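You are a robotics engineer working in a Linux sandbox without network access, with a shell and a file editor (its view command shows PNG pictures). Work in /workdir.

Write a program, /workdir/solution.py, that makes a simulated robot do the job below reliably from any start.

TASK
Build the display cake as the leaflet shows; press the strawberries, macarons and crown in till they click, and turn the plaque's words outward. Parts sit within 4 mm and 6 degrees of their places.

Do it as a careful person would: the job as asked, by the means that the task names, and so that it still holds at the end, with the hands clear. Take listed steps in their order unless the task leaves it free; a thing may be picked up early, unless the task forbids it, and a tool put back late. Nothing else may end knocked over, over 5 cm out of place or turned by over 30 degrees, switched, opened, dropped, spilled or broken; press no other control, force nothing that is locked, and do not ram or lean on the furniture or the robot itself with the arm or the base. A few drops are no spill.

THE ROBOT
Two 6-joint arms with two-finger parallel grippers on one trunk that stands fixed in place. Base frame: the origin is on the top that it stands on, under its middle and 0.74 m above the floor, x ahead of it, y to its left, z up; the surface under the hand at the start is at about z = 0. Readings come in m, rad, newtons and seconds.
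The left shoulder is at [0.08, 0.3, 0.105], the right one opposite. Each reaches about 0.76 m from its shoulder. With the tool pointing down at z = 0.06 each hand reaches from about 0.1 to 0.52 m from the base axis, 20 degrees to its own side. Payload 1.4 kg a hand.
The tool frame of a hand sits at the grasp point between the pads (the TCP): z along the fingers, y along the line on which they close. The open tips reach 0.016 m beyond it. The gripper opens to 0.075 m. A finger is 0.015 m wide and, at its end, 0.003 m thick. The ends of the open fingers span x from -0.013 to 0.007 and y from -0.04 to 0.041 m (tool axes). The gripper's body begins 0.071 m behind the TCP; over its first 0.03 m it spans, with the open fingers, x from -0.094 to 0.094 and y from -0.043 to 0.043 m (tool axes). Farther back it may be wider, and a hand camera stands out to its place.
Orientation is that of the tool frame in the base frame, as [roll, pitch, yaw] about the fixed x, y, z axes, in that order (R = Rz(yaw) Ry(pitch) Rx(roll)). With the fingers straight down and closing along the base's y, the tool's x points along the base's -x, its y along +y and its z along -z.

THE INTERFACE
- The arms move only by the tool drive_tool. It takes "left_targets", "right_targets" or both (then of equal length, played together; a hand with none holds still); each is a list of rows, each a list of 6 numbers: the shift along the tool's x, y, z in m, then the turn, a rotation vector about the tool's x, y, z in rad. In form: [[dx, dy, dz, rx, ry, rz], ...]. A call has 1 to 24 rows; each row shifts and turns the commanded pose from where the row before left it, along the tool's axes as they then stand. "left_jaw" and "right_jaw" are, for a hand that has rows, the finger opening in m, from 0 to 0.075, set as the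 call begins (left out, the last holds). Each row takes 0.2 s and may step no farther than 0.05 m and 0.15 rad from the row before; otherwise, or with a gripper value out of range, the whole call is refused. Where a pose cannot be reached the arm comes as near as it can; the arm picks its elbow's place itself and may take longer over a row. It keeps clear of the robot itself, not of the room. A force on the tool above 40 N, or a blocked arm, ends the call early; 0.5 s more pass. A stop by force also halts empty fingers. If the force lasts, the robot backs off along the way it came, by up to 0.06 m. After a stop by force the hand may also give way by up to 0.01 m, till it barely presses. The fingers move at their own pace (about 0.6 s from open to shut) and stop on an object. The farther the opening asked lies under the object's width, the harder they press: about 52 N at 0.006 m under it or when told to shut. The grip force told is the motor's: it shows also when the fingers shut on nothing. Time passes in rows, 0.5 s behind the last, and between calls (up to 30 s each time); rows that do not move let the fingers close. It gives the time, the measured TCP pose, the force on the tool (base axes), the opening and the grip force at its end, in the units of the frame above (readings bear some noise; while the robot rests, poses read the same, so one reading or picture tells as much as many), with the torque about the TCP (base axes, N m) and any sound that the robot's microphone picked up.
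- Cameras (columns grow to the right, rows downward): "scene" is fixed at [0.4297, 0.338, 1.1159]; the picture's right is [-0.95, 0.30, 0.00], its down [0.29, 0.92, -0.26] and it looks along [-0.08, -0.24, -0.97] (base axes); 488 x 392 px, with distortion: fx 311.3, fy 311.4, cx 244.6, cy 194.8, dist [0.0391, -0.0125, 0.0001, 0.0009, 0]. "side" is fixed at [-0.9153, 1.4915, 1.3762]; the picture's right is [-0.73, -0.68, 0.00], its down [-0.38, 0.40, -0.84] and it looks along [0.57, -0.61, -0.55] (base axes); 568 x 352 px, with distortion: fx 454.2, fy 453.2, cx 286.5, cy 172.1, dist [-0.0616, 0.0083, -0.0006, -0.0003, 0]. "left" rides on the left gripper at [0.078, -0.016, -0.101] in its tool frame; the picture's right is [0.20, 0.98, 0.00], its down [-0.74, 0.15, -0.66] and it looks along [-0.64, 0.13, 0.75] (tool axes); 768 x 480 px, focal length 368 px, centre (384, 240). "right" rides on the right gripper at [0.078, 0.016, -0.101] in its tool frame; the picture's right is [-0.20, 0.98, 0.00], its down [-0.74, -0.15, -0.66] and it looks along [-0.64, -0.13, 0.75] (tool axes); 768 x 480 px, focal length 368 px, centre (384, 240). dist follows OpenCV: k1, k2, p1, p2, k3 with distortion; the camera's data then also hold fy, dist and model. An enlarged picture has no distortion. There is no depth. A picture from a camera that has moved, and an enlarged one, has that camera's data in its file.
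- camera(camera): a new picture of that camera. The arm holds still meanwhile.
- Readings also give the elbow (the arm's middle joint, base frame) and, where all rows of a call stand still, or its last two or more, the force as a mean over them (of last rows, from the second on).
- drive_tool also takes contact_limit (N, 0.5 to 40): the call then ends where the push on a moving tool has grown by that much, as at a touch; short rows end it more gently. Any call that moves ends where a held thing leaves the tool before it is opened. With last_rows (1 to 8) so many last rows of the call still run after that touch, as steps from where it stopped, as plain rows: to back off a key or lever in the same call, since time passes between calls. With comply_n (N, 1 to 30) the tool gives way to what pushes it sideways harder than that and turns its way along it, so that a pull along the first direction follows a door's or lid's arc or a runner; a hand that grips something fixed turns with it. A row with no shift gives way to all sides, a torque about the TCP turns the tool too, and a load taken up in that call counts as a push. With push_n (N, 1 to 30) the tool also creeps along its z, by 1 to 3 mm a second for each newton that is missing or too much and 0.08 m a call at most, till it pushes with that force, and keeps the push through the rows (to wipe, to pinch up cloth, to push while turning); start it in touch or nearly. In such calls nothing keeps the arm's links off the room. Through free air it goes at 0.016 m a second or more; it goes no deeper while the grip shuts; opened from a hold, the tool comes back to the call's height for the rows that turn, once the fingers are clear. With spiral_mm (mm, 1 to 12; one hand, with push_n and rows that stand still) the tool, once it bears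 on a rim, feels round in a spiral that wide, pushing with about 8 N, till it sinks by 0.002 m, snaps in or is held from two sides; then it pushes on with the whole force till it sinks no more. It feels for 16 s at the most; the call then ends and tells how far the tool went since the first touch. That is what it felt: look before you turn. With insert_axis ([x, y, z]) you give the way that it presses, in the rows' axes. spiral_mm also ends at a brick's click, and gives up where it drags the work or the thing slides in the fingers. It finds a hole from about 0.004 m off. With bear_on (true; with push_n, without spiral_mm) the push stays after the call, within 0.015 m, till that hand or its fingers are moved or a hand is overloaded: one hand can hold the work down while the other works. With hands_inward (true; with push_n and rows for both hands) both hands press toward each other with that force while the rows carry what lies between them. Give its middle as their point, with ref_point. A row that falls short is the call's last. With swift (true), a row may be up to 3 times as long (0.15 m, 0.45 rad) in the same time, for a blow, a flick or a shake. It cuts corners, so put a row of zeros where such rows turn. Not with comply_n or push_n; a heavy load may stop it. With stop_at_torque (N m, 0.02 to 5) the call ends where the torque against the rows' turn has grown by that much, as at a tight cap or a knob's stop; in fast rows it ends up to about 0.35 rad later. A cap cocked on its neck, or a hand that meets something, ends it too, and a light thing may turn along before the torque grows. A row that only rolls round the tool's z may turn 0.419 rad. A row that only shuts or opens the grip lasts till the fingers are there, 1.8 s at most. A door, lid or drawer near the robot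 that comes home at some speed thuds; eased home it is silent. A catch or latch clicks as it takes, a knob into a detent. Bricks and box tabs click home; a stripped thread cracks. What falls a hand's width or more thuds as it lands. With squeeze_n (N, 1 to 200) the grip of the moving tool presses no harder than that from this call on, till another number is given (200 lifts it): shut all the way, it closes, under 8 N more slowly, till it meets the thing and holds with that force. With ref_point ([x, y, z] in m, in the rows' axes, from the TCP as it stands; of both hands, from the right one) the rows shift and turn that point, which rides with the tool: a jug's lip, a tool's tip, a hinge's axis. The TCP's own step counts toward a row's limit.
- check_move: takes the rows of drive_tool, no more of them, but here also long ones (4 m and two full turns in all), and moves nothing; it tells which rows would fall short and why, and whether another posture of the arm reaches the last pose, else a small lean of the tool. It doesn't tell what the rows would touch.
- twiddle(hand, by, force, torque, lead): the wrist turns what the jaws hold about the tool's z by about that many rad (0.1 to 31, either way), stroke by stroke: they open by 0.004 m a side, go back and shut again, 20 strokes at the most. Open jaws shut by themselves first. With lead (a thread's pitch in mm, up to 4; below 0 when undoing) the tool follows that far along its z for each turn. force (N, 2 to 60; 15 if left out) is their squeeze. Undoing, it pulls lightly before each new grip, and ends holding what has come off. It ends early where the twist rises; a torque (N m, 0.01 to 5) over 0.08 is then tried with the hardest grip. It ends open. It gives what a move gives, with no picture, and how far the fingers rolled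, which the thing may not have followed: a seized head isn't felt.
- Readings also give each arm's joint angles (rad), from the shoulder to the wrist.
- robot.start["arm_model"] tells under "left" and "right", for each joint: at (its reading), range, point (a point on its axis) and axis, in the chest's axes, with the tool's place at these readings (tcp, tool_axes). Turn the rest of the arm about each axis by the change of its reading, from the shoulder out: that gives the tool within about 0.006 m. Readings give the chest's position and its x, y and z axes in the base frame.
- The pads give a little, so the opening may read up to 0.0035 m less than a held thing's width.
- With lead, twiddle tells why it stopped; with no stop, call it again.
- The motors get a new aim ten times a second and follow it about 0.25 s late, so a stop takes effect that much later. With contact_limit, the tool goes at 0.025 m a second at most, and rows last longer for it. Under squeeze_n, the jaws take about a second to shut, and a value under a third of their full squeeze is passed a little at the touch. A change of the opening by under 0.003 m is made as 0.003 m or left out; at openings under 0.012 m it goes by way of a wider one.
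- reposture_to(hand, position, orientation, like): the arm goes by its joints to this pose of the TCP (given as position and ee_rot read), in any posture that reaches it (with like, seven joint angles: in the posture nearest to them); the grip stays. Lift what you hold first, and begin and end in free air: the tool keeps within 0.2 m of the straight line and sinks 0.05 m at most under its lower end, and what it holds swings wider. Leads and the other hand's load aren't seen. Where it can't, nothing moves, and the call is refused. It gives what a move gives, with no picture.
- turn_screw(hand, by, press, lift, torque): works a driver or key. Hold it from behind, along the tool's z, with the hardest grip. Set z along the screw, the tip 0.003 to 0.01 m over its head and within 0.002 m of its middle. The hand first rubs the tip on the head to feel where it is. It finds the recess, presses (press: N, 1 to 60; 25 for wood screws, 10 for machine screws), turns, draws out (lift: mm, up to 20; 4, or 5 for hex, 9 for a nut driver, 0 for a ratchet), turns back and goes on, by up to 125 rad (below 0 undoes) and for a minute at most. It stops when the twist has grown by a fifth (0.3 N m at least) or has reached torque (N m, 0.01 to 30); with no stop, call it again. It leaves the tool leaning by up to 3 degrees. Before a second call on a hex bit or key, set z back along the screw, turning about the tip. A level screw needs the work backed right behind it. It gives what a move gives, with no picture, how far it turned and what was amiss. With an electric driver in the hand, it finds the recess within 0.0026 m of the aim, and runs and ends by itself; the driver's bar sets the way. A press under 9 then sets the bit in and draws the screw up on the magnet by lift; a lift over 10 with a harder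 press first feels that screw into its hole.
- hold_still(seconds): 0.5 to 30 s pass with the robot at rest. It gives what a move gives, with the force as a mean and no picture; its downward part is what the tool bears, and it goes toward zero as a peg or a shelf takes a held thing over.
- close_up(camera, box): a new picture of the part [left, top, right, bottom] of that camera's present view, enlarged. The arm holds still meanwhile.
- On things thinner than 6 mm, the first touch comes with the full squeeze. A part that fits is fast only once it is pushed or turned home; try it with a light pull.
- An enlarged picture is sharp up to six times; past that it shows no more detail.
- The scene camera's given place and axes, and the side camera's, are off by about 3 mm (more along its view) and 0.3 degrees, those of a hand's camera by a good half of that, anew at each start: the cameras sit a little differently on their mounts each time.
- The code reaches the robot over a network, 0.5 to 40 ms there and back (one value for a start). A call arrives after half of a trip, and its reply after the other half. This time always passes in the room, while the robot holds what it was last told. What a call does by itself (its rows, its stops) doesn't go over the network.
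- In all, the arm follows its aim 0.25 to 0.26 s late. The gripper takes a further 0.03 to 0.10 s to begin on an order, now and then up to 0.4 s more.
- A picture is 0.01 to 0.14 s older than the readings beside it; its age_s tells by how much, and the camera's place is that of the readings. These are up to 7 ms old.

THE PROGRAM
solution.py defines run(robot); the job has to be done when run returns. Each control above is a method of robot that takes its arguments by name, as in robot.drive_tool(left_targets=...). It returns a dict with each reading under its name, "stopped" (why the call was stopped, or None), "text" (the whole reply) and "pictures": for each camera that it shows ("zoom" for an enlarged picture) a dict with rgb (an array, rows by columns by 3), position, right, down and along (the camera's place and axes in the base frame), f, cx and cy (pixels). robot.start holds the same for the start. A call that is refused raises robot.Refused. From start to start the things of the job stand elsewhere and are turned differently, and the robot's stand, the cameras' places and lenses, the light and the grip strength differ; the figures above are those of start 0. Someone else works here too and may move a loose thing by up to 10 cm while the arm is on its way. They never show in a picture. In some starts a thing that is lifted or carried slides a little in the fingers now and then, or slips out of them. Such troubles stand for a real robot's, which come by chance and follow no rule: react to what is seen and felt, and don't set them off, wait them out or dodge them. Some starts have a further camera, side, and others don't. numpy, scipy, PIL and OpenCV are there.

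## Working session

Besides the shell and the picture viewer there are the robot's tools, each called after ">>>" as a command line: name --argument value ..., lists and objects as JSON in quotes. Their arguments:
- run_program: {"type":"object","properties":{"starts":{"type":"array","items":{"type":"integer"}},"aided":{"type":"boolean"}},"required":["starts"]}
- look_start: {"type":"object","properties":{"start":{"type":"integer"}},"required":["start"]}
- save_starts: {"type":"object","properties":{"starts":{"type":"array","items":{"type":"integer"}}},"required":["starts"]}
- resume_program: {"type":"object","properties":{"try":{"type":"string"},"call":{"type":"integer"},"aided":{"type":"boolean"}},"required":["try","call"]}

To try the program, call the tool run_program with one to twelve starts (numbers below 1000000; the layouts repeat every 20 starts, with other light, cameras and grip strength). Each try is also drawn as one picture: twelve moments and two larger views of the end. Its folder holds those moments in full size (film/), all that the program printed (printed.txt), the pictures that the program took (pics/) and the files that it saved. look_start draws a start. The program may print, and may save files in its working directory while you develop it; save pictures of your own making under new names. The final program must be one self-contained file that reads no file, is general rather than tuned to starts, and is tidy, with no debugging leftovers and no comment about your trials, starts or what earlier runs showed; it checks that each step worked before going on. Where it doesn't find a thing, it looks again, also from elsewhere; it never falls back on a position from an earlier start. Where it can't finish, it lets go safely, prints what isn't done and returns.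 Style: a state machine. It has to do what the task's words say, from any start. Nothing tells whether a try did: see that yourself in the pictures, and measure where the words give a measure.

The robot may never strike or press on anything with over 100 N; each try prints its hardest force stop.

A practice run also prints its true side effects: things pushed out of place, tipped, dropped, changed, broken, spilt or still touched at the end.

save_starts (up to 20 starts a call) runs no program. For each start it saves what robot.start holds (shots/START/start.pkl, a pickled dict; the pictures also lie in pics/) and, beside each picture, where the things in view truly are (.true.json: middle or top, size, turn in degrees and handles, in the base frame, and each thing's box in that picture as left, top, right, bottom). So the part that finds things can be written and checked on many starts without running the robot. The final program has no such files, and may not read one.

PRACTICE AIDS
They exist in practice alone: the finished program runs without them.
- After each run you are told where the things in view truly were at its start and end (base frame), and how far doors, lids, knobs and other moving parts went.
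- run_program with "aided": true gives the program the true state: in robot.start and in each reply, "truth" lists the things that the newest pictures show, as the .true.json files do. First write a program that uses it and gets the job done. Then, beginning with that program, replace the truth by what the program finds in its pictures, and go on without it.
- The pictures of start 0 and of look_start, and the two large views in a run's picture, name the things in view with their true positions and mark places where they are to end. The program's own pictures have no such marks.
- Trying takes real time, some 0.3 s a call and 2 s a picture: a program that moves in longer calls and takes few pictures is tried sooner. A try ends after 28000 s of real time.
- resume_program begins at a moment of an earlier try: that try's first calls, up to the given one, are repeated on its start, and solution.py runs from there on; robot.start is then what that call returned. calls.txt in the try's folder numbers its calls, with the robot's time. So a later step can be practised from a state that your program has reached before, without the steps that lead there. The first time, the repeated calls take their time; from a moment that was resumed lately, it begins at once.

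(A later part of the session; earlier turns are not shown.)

```bash
cd /workdir; cat src/f_planning.py
```

```text
# ---------------------------------------------------------------- planning

JOINT_COST = np.array([0.45, 0.45, 0.4, 0.28, 0.2, 0.14])
LINKS = sum(len(spheres) for spheres in LINK_SPHERES)


def sphere_gaps(centres, radii, other_centres, other_radii):
    """For sets of spheres (..., n, 3): the least gap of each set to one other set."""
    points = centres.reshape(-1, 3)
    r = np.broadcast_to(radii, centres.shape[:-1]).ravel()
    reach = (other_radii.max() + 0.04 + r)[:, None]
    near = np.nonzero(np.all((points > other_centres.min(0) - reach) & (points < other_centres.max(0) + reach), 1))[0]
    gaps = np.full(len(points), 0.04)
    for batch in np.array_split(near, len(near) // 20000 + 1):
        if len(batch):
            gaps[batch] = (cdist(points[batch], other_centres) - other_radii).min(1) - r[batch]
    return gaps.reshape(centres.shape[:-1]).min(-1)


class Space:
    """The free space of one arm, with a given opening and load, among solids and beside the other arm."""

    def __init__(self, arm, solids, opening, load=None, other=None):
        self.arm, self.solids, self.opening, self.load = arm, solids, opening, load
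        self.other = other and other.spheres(other.q, other.width, other.load())

    def gaps(self, q, enough=0.03):
        """The clearance at joint vectors; negative too where they are out of reach. The links keep 1 cm more."""
        q = np.asarray(q)
        gaps, valid = np.full(q.shape[:-1], -1.0), self.arm.room(q) > 0
        if valid.any():
            centres, radii = self.arm.spheres(q[valid], self.opening, self.load)
            padded = radii + 0.01 * (np.arange(len(radii)) >= len(radii) - LINKS)
            gap = clearance(centres, padded, self.solids, enough)
            shoulder = np.broadcast_to(arm_base(self.arm.hand), (len(centres), 1, 3))
            trunk = np.concatenate([centres[:, -LINKS:3 - LINKS], shoulder], 1)
            own = np.linalg.norm(centres[:, :-LINKS, None] - trunk[:, None], axis=-1) - radii[:-LINKS, None] - 0.052
            gap = np.minimum(gap, own.min((1, 2)))
            gaps[valid] = gap if self.other is None else np.minimum(gap, sphere_gaps(centres, padded, *self.other))
        return gaps

    def route(self, start, goal, margin=0.018):
        """Corners of a joint path that keeps a margin, except near ends that don't; None where none is found."""
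        ends = np.array([start, goal])
        end_gaps, end_points = np.minimum(self.gaps(ends, margin + 0.01), margin), self.arm.tool_at(ends)[:, :3, 3]
        end_room = np.minimum(self.arm.room(ends), 0.02)

        def free(q):
            away = np.linalg.norm(self.arm.tool_at(q)[:, None, :3, 3] - end_points, axis=-1)
            needed = np.minimum((end_gaps - 0.002 + 0.2 * away).min(1), margin)
            return (self.gaps(q, margin + 0.01) >= needed) & (self.arm.room(q) >= end_room.min() - 0.005)

        def passable(a, b):
            return free(np.linspace(a, b, int(np.abs((b - a) * JOINT_COST).sum() / 0.018) + 3)[1:-1]).all()

        if passable(start, goal):
            return [goal]
        rng = np.random.default_rng(0)
        raised = np.concatenate([self.arm.joints(shifted(self.arm.tool_at(ends), UP * z)) for z in (0.03, 0.06, 0.1, 0.15)])
        for count in (150, 500):
            along = start + rng.choice([0, 0, 0.3, 0.5, 0.7, 1, 1], (count, 1)) * (goal - start)
            scatter = rng.normal(size=(count, 6)) * rng.uniform(0.02, 0.16, (count, 1)) / JOINT_COST
            nodes = np.vstack([raised[np.isfinite(raised).all(1)], along + scatter - [0, 0.1, 0.1, 0, 0, 0]])
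            nodes = np.vstack([ends, nodes[free(nodes)]])
            lengths, checked = cdist(nodes * JOINT_COST, nodes * JOINT_COST) ** 1.15 + 0.05, set()
            lengths[0, 1] = lengths[1, 0] = 0
            for _ in range(count):
                before = dijkstra(lengths, indices=1, return_predecessors=True)[1]
                if before[0] < 0:
                    break
                chain = [0]
                while chain[-1] != 1:
                    chain.append(before[chain[-1]])
                for i, j in zip(chain, chain[1:]):
                    if (i, j) not in checked and not passable(nodes[i], nodes[j]):
                        lengths[i, j] = lengths[j, i] = 0
                        break
                    checked.add((i, j))
                else:
                    return list(nodes[chain[1:]])
        return None


def viewpoints(arm, point, distances, count=3000):
    """Joint vectors, within reach, from which the hand's camera sees a point just above the fingertips."""
    rng = np.random.default_rng(1)
    R = rot(2, rng.uniform(0, 2 * np.pi, count)) @ rot(1, rng.uniform(2.1, 3.1, count)) @ rot(2, rng.uniform(0, 2 * np.pi, count))
    cameras = frame(R @ rot(0, -0.3), point - R[:, :, 2] * rng.uniform(*distances, (count, 1)))
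    q = arm.joints(cameras @ inverse(arm.mount))
    return q[arm.room(q) > 0.15]


FINGERTIP, JAW_SLACK, HOVER, STANDOFF = 0.0155, 0.013, 0.045, 0.05
HANDOVER_COST = 6.0


def hold_angle(hold):
    """The angle from the fingers to a held part's foot; positive where the foot points to the camera's side."""
    return np.arctan2(-hold[..., 0, 2], -hold[..., 2, 2])


def flipped(kind, pose):
    return pose @ frame(rot(0, np.pi), [0, 0, kind.low + kind.high])


def alike(kind, pose, count=36):
    """The poses, over turns about its axis, that leave a part the same."""
    count = {TIER: 4, PLAQUE: 1}.get(kind, count)
    return pose @ frame(rot(2, 2 * np.pi * np.arange(count) / count))


def nearest_tool(kind, pose, hold, tool):
    """Of the tool poses that give a hold on a part at a pose, the one that is turned least from a given one."""
    tools = alike(kind, pose, 720) @ inverse(hold)
    return tools[np.argmax(np.einsum("nij,ij->n", tools[:, :3, :3], tool[:3, :3]))]


class Holds:
    """Ways to hold a part: its poses in the tool's frame, the widths of the grip, their firmness, their ease for placing."""

    def __init__(self, kind, poses, widths, firmness):
        self.kind, self.poses, self.widths, self.firmness = kind, np.array(poses), np.array(widths), np.array(firmness)
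        self.ease = -np.interp(np.degrees(hold_angle(self.poses)), [-180, -105, -70, -40, 0, 30, 50, 70, 95, 180],
                               [40, 9, 2.5, 1, 0, 0, 1, 3.5, 9, 40])

    def tools(self, pose):
        """Tool poses (hold, turn) for a part at a pose."""
        return alike(self.kind, pose)[None] @ inverse(self.poses)[:, None]


@functools.cache
def all_holds(kind):
    """The holds in which nothing but the pads meets the part."""
    found, solids = [], part_solids(kind, np.eye(4))
    depths = ((0.004, -2.5), (0.0065, -1.0), (0.011, 0.0)) if kind in (PILLAR, CANDLE, PLAQUE) else ((0.0065, -1.0), (0.011, 0.0))
    for (z, width, spin), (depth, firmness) in itertools.product(kind.grips, depths):
        spheres = hand_spheres("left", width + 0.002)
        for angle in np.radians(np.arange(-180, 180, 10)):
            R = rot(1, angle + np.pi) @ rot(2, spin)
            pose = frame(R, [0.0015 - 0.4 * depth, 0, FINGERTIP - depth] - R[:, 2] * z)
            if clearance(apply(inverse(pose), spheres[:, :3]), spheres[:, 3], solids) > -0.0003:
                found.append((pose, width, firmness - 4 * (width > 0.05)))
    return Holds(kind, *zip(*found))


def held(arm):
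    """The hold that an arm has now; for a reversible part, either way up."""
    kind = arm.part.kind
    poses = [arm.hold] + [flipped(kind, arm.hold)] * kind.reversible
    return Holds(kind, poses, [arm.width + 0.002] * len(poses), [0.0] * len(poses))


def gap_merit(gaps):
    return -np.interp(gaps, [-0.004, 0, 0.002, 0.004, 0.007, 0.012], [40, 12, 6, 2.5, 0.8, 0])


def room_merit(room):
    return -np.interp(room, [0, 0.1, 0.3], [4, 1, 0])


def rate_descents(arm, holds, tools, solids, wanted=True, least=0.0015):
    """The merit of coming straight down to each tool pose with the jaws a little open; -inf where it can't be done."""
    merits = np.full(tools.shape[:2], -np.inf)
    q = arm.joints(np.stack([shifted(tools, UP * z) for z in (0, 0.008, 0.02, HOVER)]))
    room = arm.room(q).min(0)
    for width in np.unique(holds.widths):
        chosen = (room > 0.04) & ((holds.widths == width) & wanted)[:, None]
        space, gaps = Space(arm, solids, width + JAW_SLACK), np.where(chosen, 0.012, -1.0)
        for step, spare in zip(q, (0, 0.0005, 0.001, 0.003)):
            chosen = gaps > least
            gaps[chosen] = np.minimum(gaps[chosen], space.gaps(step[chosen], 0.015) - spare)
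        chosen = gaps > least
        merits[chosen] = (gap_merit(gaps) + room_merit(room) - 1.5 * (1 + tools[..., 2, 2]))[chosen]
    return merits


class Plan:
    """A tool pose for an arm, with the hold that it gives on a part and the merit of going there."""

    def __init__(self, merit=-np.inf, arm=None, tool=None, hold=None, width=None, **details):
        self.merit, self.arm, self.tool, self.hold, self.width = merit, arm, tool, hold, width
        self.__dict__.update(details)

    def __bool__(self):
        return bool(np.isfinite(self.merit))


def best_of(plans):
    return max(plans, key=lambda plan: plan.merit, default=Plan())


class Planner:
    """Chooses how to pick, hand over, place, press and set down."""

    def __init__(self, body, world):
        self.body, self.world = body, world

    def placing_merits(self, arm, kind, seats, without=()):
        """For each hold of a kind, the merit of the best way to place it in one of the seats."""
        holds, solids = all_holds(kind), self.world.solids(without)
        rated = [rate_descents(arm, holds, holds.tools(self.world.cake @ seat.local), solids, holds.ease > -12) for seat in seats]
        return holds.ease + np.max(rated, (0, 2))

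    def prospects(self, kind, seats):
        """For each arm and hold, the merit of going on to a seat: directly, or by way of the other hand."""
        direct = {arm: self.placing_merits(arm, kind, seats) for arm in self.body.arms.values()}
        cost = np.inf if kind is TIER else HANDOVER_COST
        return {arm: np.maximum(merits, direct[self.body.other(arm)].max() - cost) for arm, merits in direct.items()}

    def pick(self, part, arm, prospects, least=0.0015, turn_cost=0.0):
        kind, plans = part.kind, []
        holds, solids = all_holds(kind), self.world.solids([part])
        for pose in [part.pose] + [flipped(kind, part.pose)] * kind.reversible:
            tools = holds.tools(pose)
            merits = rate_descents(arm, holds, tools, solids, np.isfinite(prospects), least) + (prospects + holds.firmness)[:, None]
            merits -= turn_cost * np.sqrt(np.maximum(3 - np.einsum("...ij,ij", tools[..., :3, :3], arm.tool[:3, :3]), 0))
            i, k = np.unravel_index(merits.argmax(), merits.shape)
            plans.append(Plan(merits[i, k] - 3 * part.failures, arm, tools[i, k], holds.poses[i], holds.widths[i], part=part))
        return best_of(plans)

    def descent(self, arm, poses, least=0.0015):
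        """The best way for an arm to lower what it holds to one of some poses; index tells to which."""
        holds, solids, plans = held(arm), self.world.solids(), []
        for index, pose in enumerate(poses):
            tools = holds.tools(pose)
            merits = rate_descents(arm, holds, tools, solids, least=least)
            merits -= np.nan_to_num(np.linalg.norm((arm.joints(tools) - arm.q) * JOINT_COST, axis=-1)) - holds.ease[:, None]
            i, k = np.unravel_index(merits.argmax(), merits.shape)
            plans.append(Plan(merits[i, k], arm, tools[i, k], holds.poses[i], holds.widths[i], index=index))
        return best_of(plans)

    def place(self, arm, seats, least=0.0015):
        return self.descent(arm, [self.world.cake @ seat.local for seat in seats], least)

    def set_down(self, arm):
        """A way to lay what an arm holds on a free spot of its side of the table; pose is where it will rest."""
        world, kind = self.world, arm.part.kind
        grid = np.stack(np.meshgrid(np.arange(-0.2, 0.1, 0.02), SIDE[arm.hand] * np.arange(0.17, 0.47, 0.02), 0.0), -1)
        spots = apply(world.station, grid.reshape(-1, 3))
        levels = world.levels(spots[:, None] + ring(kind.shape.radius, 8))
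        spots = (spots + levels[:, :1] * UP)[np.ptp(levels, axis=1) < 0.001]
        things = [solid for solid in world.solids() if solid.high[2] > 0.015]
        gaps = clearance(spots[:, None] + 0.015 * UP, np.array([kind.shape.radius]), things, 0.06)
        poses = [pose for spot in spots[np.argsort(-gaps)[:12:3]] for pose in resting_poses(kind, spot, spot[2])[::2]
                 if kind not in (PILLAR, CANDLE, PLAQUE) or pose[2, 2] < 0.5]
        plan = self.descent(arm, poses)
        if plan:
            plan.pose = poses[plan.index]
        return plan

    def meetings(self, giver, seats):
        """Plans, best first, whose tool is that of the other hand in the giver's frame, pinching the same part."""
        taker, kind = self.body.other(giver), giver.part.kind
        holds, plans = all_holds(kind), []
        merits = self.placing_merits(taker, kind, seats) + holds.firmness
        for i, pose in itertools.product(np.argsort(-merits)[:24], held(giver).poses):
            if np.isfinite(merits[i]):
                tools, gaps = alike(kind, pose, 24) @ inverse(holds.poses[i]), []
                for back, retreat in ((0, None), (0.012, None), (0.03, None), (0, 0.0), (0, 0.015), (0, 0.035)):
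                    giving = hand_spheres(giver.hand, giver.width + (0 if retreat is None else JAW_SLACK))
                    taking = hand_spheres(taker.hand, holds.widths[i] + (JAW_SLACK if retreat is None else 0))
                    gaps.append(sphere_gaps(apply(tools @ frame(p=-back * UP), taking[:, :3]), taking[:, 3],
                                            giving[:, :3] - (retreat or 0) * UP, giving[:, 3]))
                plans += [Plan(merits[i] + gap_merit(gap), taker, tool, holds.poses[i], holds.widths[i])
                          for tool, gap in zip(tools, np.min(gaps, 0)) if gap > 0.001]
        plans = sorted(plans, key=lambda plan: -plan.merit)[:40]
        points = apply(giver.hold, kind.shape.points[::len(kind.shape.points) // 40 + 1])
        for plan in plans:
            eye = (plan.tool @ frame(p=-STANDOFF * UP) @ taker.mount)[:3, 3]
            plan.merit -= 5 * screened(eye, points, hand_bodies(np.eye(4), giver.width)).mean()
        return sorted(plans, key=lambda plan: -plan.merit)

    def handover(self, giver, seats):
        """A way to pass a part to the other hand; stand is the giver's joint vector for it."""
        taker, solids, plans = self.body.other(giver), self.world.solids(), []
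        rng = np.random.default_rng(2)
        places = rng.uniform((0.2, -0.12, 0.15), (0.42, 0.12, 0.32), (12000, 3))
        tools = frame(Rotation.from_quat(rng.normal(size=(len(places), 4))).as_matrix(), places)
        stands = giver.joints(np.stack([tools, tools @ frame(p=-STANDOFF * UP)]))
        room = giver.room(stands).min(0)
        tools, stands, room = tools[room > 0.15], stands[:, room > 0.15], room[room > 0.15]
        for meeting in self.meetings(giver, seats)[:10]:
            q = taker.joints(np.stack([tools @ meeting.tool, tools @ meeting.tool @ frame(p=-STANDOFF * UP)]))
            least = np.minimum(room, taker.room(q).min(0))
            merits = np.where(least > 0.15, 2 * room_merit(least / 1.5) - 8 * (tools[:, 2, 3] - 0.15), -np.inf)
            merits -= np.linalg.norm((stands[0] - giver.q) * JOINT_COST, axis=1)
            for i in np.argsort(-merits)[:25]:
                if not np.isfinite(merits[i]):
                    break
                giving, taking = giver.spheres(stands[0, i], FULL_OPENING), taker.spheres(q[0, i], FULL_OPENING)
                apart = min(sphere_gaps(a[0][-LINKS:], a[1][-LINKS:], *b) for a, b in ((giving, taking), (taking, giving)))
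                free = min(Space(arm, solids, FULL_OPENING).gaps(at).min() for arm, at in ((giver, stands[:, i]), (taker, q[:, i])))
                if min(apart, free) > 0.025:
                    plans.append(Plan(meeting.merit + merits[i], taker, tools[i] @ meeting.tool, meeting.hold, meeting.width,
                                      stand=stands[0, i]))
                    break
        return best_of(plans)

    def press(self, arm, seat):
        """A way to press a seated part down with the shut fingertips; point is where they touch it, in the tool's frame."""
        top = apply(self.world.cake @ seat.local, [0, 0, seat.kind.high if seat.kind is not CROWN else 0.012])
        yaw, tilt, roll = (a.ravel() for a in np.meshgrid(np.arange(24) * np.pi / 12, np.arange(0, 1.2, 0.1), np.arange(12) * np.pi / 6))
        R = rot(2, yaw) @ rot(1, np.pi - tilt) @ rot(2, roll)
        points = np.c_[0.001 - 0.0045 * np.clip(R[:, 2, 0] / 0.15, -1, 1), -0.002 * np.clip(R[:, 2, 1] / 0.15, -1, 1),
                       np.full(len(R), FINGERTIP)]
        tools = frame(R, top - np.einsum("nij,nj->ni", R, points))
        q = arm.joints(np.stack([tools, shifted(tools, UP * 0.025)]))
        lean = 28 * leaning(arm.hand, np.nan_to_num(q[0]), points.mean(0))
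        room = np.minimum(arm.room(q).min(0), arm.room(q[0] + lean) + 0.05)
        gaps = np.full(len(R), -1.0)
        gaps[room > -0.2] = Space(arm, self.world.solids([seat.part]), 0.0).gaps(q[:, room > -0.2]).min(0)
        merits = gap_merit(gaps / 1.5) + room_merit(room) + 20 * np.minimum(room, 0) - 2 * tilt - 10 * np.abs(lean[:, 3:]).max(1)
        merits = np.where(gaps > 0.003, merits - np.linalg.norm((q[0] - arm.q) * JOINT_COST, axis=1), -np.inf)
        i = merits.argmax()
        return Plan(merits[i], arm, tools[i], point=points[i])
```

```bash
cd /workdir; cat src/g_looking.py
```

```text
# ---------------------------------------------------------------- looking

AREAS = {"left": ((-250, 140), (110, 530)), "right": ((-200, 290), (-530, -110)), "middle": ((-200, 125), (-150, 150))}
HOME_AREA = {STRAWBERRY: "left", MACARON: "left", CROWN: "left", PLAQUE: "left", PILLAR: "right", TIER: "right", CANDLE: "right"}
FOLDS = [(-0.3, 1.7, 0.9), (-0.9, 1.9, 1.0), (-1.3, 2.2, 1.0), (-0.9, 1.3, 1.2)]


def around(point, radius):
    return point + radius * np.vstack([np.eye(3), -np.eye(3)])


class Eyes:
    """Finds the cake and the parts with the cameras, and keeps the world up to date."""

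    def __init__(self, body, world):
        self.body, self.world = body, world
        pictures = body.robot.start["pictures"]
        self.poses = {name: camera_pose(pictures[name]) for name in ("scene", "side") if name in pictures}
        self.whites = {name: guess_white(pictures[name]["rgb"]) for name in self.poses}

    def fixed_view(self, camera, points=None, picture=None):
        """A view of a fixed camera, with the robot's own parts marked as covered."""
        picture = picture or self.body.picture(camera, self.poses[camera], points)
        given = camera_pose(self.body.robot.start["pictures"][camera])
        view = View(picture, self.poses[camera] @ inverse(given) @ camera_pose(picture), self.whites[camera])
        for arm in self.body.arms.values():
            centres, radii = arm.spheres(arm.q, arm.width, arm.load())
            view.cover(centres, radii + (0.008 if arm.sightings else 0.016))
            view.cover(arm_base(arm.hand) - np.outer([-0.03, 0.02, 0.07], UP), [0.055] * 3)
        view.cover(np.linspace((0, 0, 0.02), (-0.19, 0, 0.6), 15), np.r_[0.06, 0.05, [0.035] * 13])
        return view

    def area_points(self, area):
        return apply(self.world.station, block(*AREAS[area], (0, 60)) / 1000)

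    def find_layout(self, view):
        """Find the station and the cake, coarsely, in a whole view."""
        world = self.world
        world.station = search_level(view, STATION, level_poses(np.arange(0.15, 0.52, 0.012), np.arange(-0.24, 0.25, 0.012),
                                                                np.arange(-0.4, 0.41, 0.04)))
        self.find_cake_coarsely(view)

    def find_cake_coarsely(self, view):
        steps = np.arange(-0.15, 0.151, 0.006)
        self.world.move_cake(search_level(view, CAKE, self.world.station @ level_poses(steps, steps, np.arange(-0.5, 0.51, 0.05))))

    def park(self, arms, points, solids=None, yaws=(0, 0.6, 1.1, 1.55, 2.0)):
        """Move arms to where they hide the fewest of some points from the scene camera."""
        eye = self.poses["scene"][:3, 3]
        rays, solids = unit(points - eye), solids or self.world.solids()
        for arm in arms:
            q = np.array([(yaw * SIDE[arm.hand], *fold, 0, 0) for yaw in yaws for fold in FOLDS])
            space = Space(arm, solids, FULL_OPENING, arm.load(), self.body.other(arm))
            q = np.vstack([q[space.gaps(q, 0.06) > 0.035], arm.q])
            centres, radii = arm.spheres(q, arm.width, arm.load())
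            along = (centres - eye) @ rays.T
            hidden = np.any(np.sum((centres - eye) ** 2, -1)[..., None] - along ** 2 < (radii[:, None] + 0.015) ** 2, 1)
            for best in np.argsort(hidden.mean(1) + 0.02 * np.linalg.norm((q - arm.q) * JOINT_COST, axis=1))[:4]:
                route = [] if best == len(q) - 1 else space.route(arm.q, q[best], 0.03)
                if route is not None:
                    if route:
                        self.body.travel({arm: route})
                    break

    def table_points(self, areas=tuple(AREAS)):
        grids = [np.meshgrid(np.linspace(*AREAS[area][0], 9), np.linspace(*AREAS[area][1], 9), 20.0) for area in areas]
        return apply(self.world.station, np.vstack([np.stack(grid, -1).reshape(-1, 3) for grid in grids]) / 1000)

    def fix_cake(self, camera="scene", anchor=False):
        """Fit the cake in an enlarged view. With anchor the camera's height is corrected too. Returns the view."""
        world = self.world
        view = self.fixed_view(camera, apply(world.cake, block((-170, 120), (-130, 130), (0, 80)) / 1000))
        others = [(part.kind.shape, part.pose) for part in world.parts if part.seat is not None]
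        start = best_shift(view, CAKE, world.cake, others, 40, np.arange(-0.12, 0.13, 0.04))
        for _ in range(2):
            fit = fit_pose([view], CAKE, start, others, (8, 5, 3, 2.5), world.cake, (0.05, 0.05, 0.01 if anchor else 0.0005, 0.003, 0.003, 0.2))
            white = icing_white(view, fit.pose) if anchor and fit.share > 0.3 else None
            if white is not None:
                view.white = self.whites[camera] = white
            start = fit.pose
        if fit.share < 0.3 or fit.count < 60:
            raise Trouble("the cake doesn't show")
        world.move_cake(fit.pose)
        if anchor:
            correction = world.cake @ inverse(fit.pose)
            self.poses[camera], view.pose = correction @ self.poses[camera], correction @ view.pose
        return view

    def first_survey(self):
        world, arms = self.world, self.body.arms.values()
        self.find_layout(self.fixed_view("scene", picture=self.body.robot.start["pictures"]["scene"]))
        unknown_parts = [slab(world.station, (-260, 300), (-530, 530), (0, 92))]
        self.park(arms, self.table_points(), world.solids() + unknown_parts)
        self.find_layout(self.fixed_view("scene"))
        views = {"middle": self.fix_cake(anchor=True)}
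        views.update({area: self.fixed_view("scene", self.area_points(area)) for area in ("left", "right")})
        fit = fit_pose(list(views.values()), STATION, world.station, world.bodies(), (16, 10, 6, 4, 2.5),
                       spread=(0.02, 0.02, 0.0003, 0.001, 0.001, 0.05))
        world.station = frame(rot(2, yaw_of(fit.pose)), fit.pose[:3, 3] * [1, 1, 0])
        self.search(views)

    def survey(self, camera="scene"):
        """With the arms out of the way, look again at the cake and at the loose parts."""
        world = self.world
        self.park(self.body.arms.values(), self.table_points())
        views = {area: self.fixed_view(camera, self.area_points(area)) for area in ("left", "right")}
        if camera == "scene":
            try:
                views["middle"] = self.fix_cake()
            except Trouble:
                self.find_cake_coarsely(self.fixed_view(camera))
                views["middle"] = self.fix_cake()
        else:
            views["middle"] = self.fixed_view(camera, self.area_points("middle"))
        for part in [part for part in world.parts if part.loose]:
            if camera == "scene" and any(world.contradicts(view, part) for view in views.values()):
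                world.forget(part)
        self.search(views)

    def sweep(self, kind):
        """Look over the table with the hands' cameras till a missing part of a kind is found."""
        missing = self.world.missing(kind)
        for area in sorted(AREAS, key=lambda name: name != HOME_AREA[kind]):
            (x0, x1), (y0, y1) = AREAS[area]
            for x, y in itertools.product(np.linspace(x0, x1, 5)[1::2], np.linspace(y0, y1, 5)[1::2]):
                arm = self.visit(apply(self.world.station, np.array([x, y, 20]) / 1000), UP, (0.26, 0.36))
                if arm:
                    self.world.find_parts(self.body.hand_view(arm), kind)
                if self.world.missing(kind) < missing:
                    return

    def visit(self, point, toward, distances=(0.16, 0.28), without=None):
        """Bring a hand's camera to where it sees a point, from about a direction or its opposite. Returns that arm."""
        world = self.world
        for arm in sorted(self.body.arms.values(), key=lambda arm: -SIDE[arm.hand] * point[1]):
            q = viewpoints(arm, point, distances)
            q = q[Space(arm, world.solids(), FULL_OPENING).gaps(q, 0.05) > 0.03]
            eyes = (arm.tool_at(q) @ arm.mount)[:, :3, 3]
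            facing = np.abs(unit(eyes - point) @ toward)
            for i in np.argsort(np.linalg.norm((q - arm.q) * JOINT_COST, axis=1) - 3 * np.minimum(facing, 0.8))[:12]:
                if facing[i] > 0.4 and not screened(eyes[i], point[None], world.bodies(without))[0]:
                    self.make_way(arm)
                    route = Space(arm, world.solids(), FULL_OPENING, None, self.body.other(arm)).route(arm.q, q[i])
                    if route is not None:
                        self.body.travel({arm: route}, FULL_OPENING)
                        return arm
        return None

    def make_way(self, arm):
        """Send the other arm aside unless it is there."""
        other = self.body.other(arm)
        if SIDE[other.hand] * other.q[0] < 0.5 or other.tool[2, 3] < 0.12:
            self.park([other], self.table_points(), yaws=(1.1, 1.55, 2.0))

    def search(self, views):
        for kind in (TIER, STRAWBERRY, MACARON, CANDLE, PLAQUE, CROWN, PILLAR):
            for area in sorted(views, key=lambda name: name != HOME_AREA[kind]):
                self.world.find_parts(views[area], kind)

    def calibrate(self, arm, count=6):
        """Learn an arm's errors by looking at the cake from unlike postures."""
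        world = self.world
        q = viewpoints(arm, apply(world.cake, [-0.02, 0, 0.06]), (0.2, 0.33))
        space = Space(arm, world.solids(), FULL_OPENING, None, self.body.other(arm))
        q = q[space.gaps(q, 0.06) > 0.039]
        visited, whites, misses = [arm.q], [], []
        arm.white = guess_white(self.body.robot.start["pictures"][arm.hand]["rgb"])
        for attempt in range(2 * count):
            if len(arm.sightings) >= count and max(misses) < 3:
                return
            goal = q[np.argmax(cdist(q, visited).min(1))]
            visited.append(goal)
            route = space.route(arm.q, goal, 0.03)
            if route is None:
                continue
            self.body.travel({arm: route}, FULL_OPENING)
            view = self.body.hand_view(arm)
            if not whites:
                view.white = guess_white(view.rgb)
            pose = best_shift(view, CAKE, world.cake, (), 60 if len(arm.sightings) < 3 else 20, np.arange(-0.1, 0.11, 0.05))
            for reaches in ((14, 10, 6, 4), (4, 2.5, 2.5)):
                fit = fit_pose([view], CAKE, pose, (), reaches, spread=(0.05,) * 3 + (0.2,) * 3)
                pose, white = fit.pose, icing_white(view, fit.pose) if fit.share > 0.3 else None
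                view.white = view.white if white is None else white
            if fit.share > 0.45 and fit.count > 150:
                whites.append(view.white)
                arm.white = np.median(whites, 0)
                arm.sight(view, fit, world.cake)
                misses = arm.calibrate()
                if len(misses) > 3 and misses.max() > 4:
                    del arm.sightings[misses.argmax()]
                    misses = arm.calibrate()
        if len(arm.sightings) < 4:
            raise Trouble(f"the {arm.hand} camera doesn't find the cake")

    def seat_from_hand(self, arm, seat):
        """A seat's pose as this hand's camera sees it now, or None where the cake isn't at its known place."""
        view, world = self.body.hand_view(arm), self.world
        shape, pose = CAKE, world.cake
        if seat.kind in (CROWN, CANDLE):
            shape, pose = TIER.shape, world.cake @ frame(p=[0, 0, TIER_FOOT / 1000])
        others = [body for body in world.bodies() if body[0] is not shape]
        others += [(arm.part.kind.shape, arm.tool @ arm.hold)] if arm.part else []
        fit = fit_pose([view], shape, pose, others, (9, 6, 4, 2.5), spread=(0.003,) * 3 + (0.005, 0.005, 0.01))
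        return fit.pose @ inverse(pose) @ world.cake @ seat.local if fit.share > 0.35 and fit.count > 40 else None

    def part_from_hand(self, arm, part):
        """Look at a loose part from close by. Returns the sighting, or None where it isn't there."""
        world, kind = self.world, part.kind
        view = self.body.hand_view(arm, around(part.middle, kind.shape.radius + 0.015))
        poses = [part.pose] + world.resting_near(view, kind, view.project(part.middle))
        sighting = recognise(view, kind, poses, world.ground(), world.bodies(part), 0.01, resting(kind))
        return sighting if sighting and sighting.quality > 0.2 else None

    def part_in_seat(self, arm, seat):
        """Whether a hand's camera shows the part upright in its seat."""
        kind, pose = seat.kind, seat.part.pose
        view = self.body.hand_view(arm, around(seat.part.middle, kind.shape.radius + 0.015))
        window = view.window(seat.part.middle, 1.25 * kind.shape.radius + 0.006, 220)
        fit = fit_pose([window], kind.shape, pose, self.world.bodies(seat.part), (12, 8, 4, 2.5), spread=(0.002,) * 3 + (0.05,) * 3,
                       creases=True)
        off = difference(fit.pose, pose)
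        return fit.share > 0.45 and np.linalg.norm(off[:3]) < 0.0065 and np.linalg.norm(off[3:5]) < 0.15

    def part_in_hand(self, arm, holder=None):
        """Look at what a hand holds (holder, or else its own). Returns the sighting, in this arm's tool frame, or None."""
        holder = holder or arm
        kind, tool = holder.part.kind, arm.tool
        view = self.body.hand_view(arm, around(apply(holder.tool @ holder.hold, kind.shape.centre), kind.shape.radius + 0.01))
        view.pose = inverse(tool) @ view.pose
        bodies = [(shape, inverse(tool) @ pose) for shape, pose in self.world.bodies()]
        pinch = np.array([-0.002, 0, 0.006])
        if holder is arm:
            swings = [0] if kind is TIER else [0, -0.45, 0.45, -0.9, 0.9]
            poses = [frame(R, pinch - R @ pinch) @ arm.hold for R in rot(1, swings)]
            sighting = recognise(view, kind, poses, [], bodies, 0.005, (0.003, 0.0012, 0.003, 0.04, 0.15, 0.04), level=False)
        else:
            giver = inverse(tool) @ holder.tool
            sighting = recognise(view, kind, [giver @ holder.hold], [], bodies + hand_bodies(giver, holder.width), 0.008,
                                 (0.003,) * 3 + (0.05,) * 3, level=False)
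        return sighting if sighting and sighting.quality > 0.1 and sighting.fit.share > 0.35 else None

    def read_words(self, part):
        """Look at a face of the plaque. Returns whether its words are on its -x face, or None where it isn't there."""
        arm = self.visit(part.middle, part.pose[:3, 0], without=part)
        if arm is None:
            raise Trouble("no camera gets a view of the plaque's face")
        view = self.body.hand_view(arm, around(part.middle, 0.05))
        sighting = recognise(view, PLAQUE, [part.pose], self.world.ground(), self.world.bodies(part), 0.01, resting(PLAQUE))
        if sighting is None or sighting.fit.share < 0.4:
            return None
        part.pose = sighting.pose
        side = np.sign(apply(inverse(part.pose), view.eye)[0])
        y, z = np.meshgrid(np.linspace(-0.02, 0.02, 50), np.linspace(0.013, 0.034, 30))
        face = view.project(apply(part.pose, np.stack([0 * y + 0.003 * side, y, z], -1)))
        brightness = sample(view.rgb, face).mean(-1)
        written = np.mean(brightness > np.percentile(brightness, 30) + 0.25 * view.white.mean()) > 0.06
        return written == (side < 0)
```

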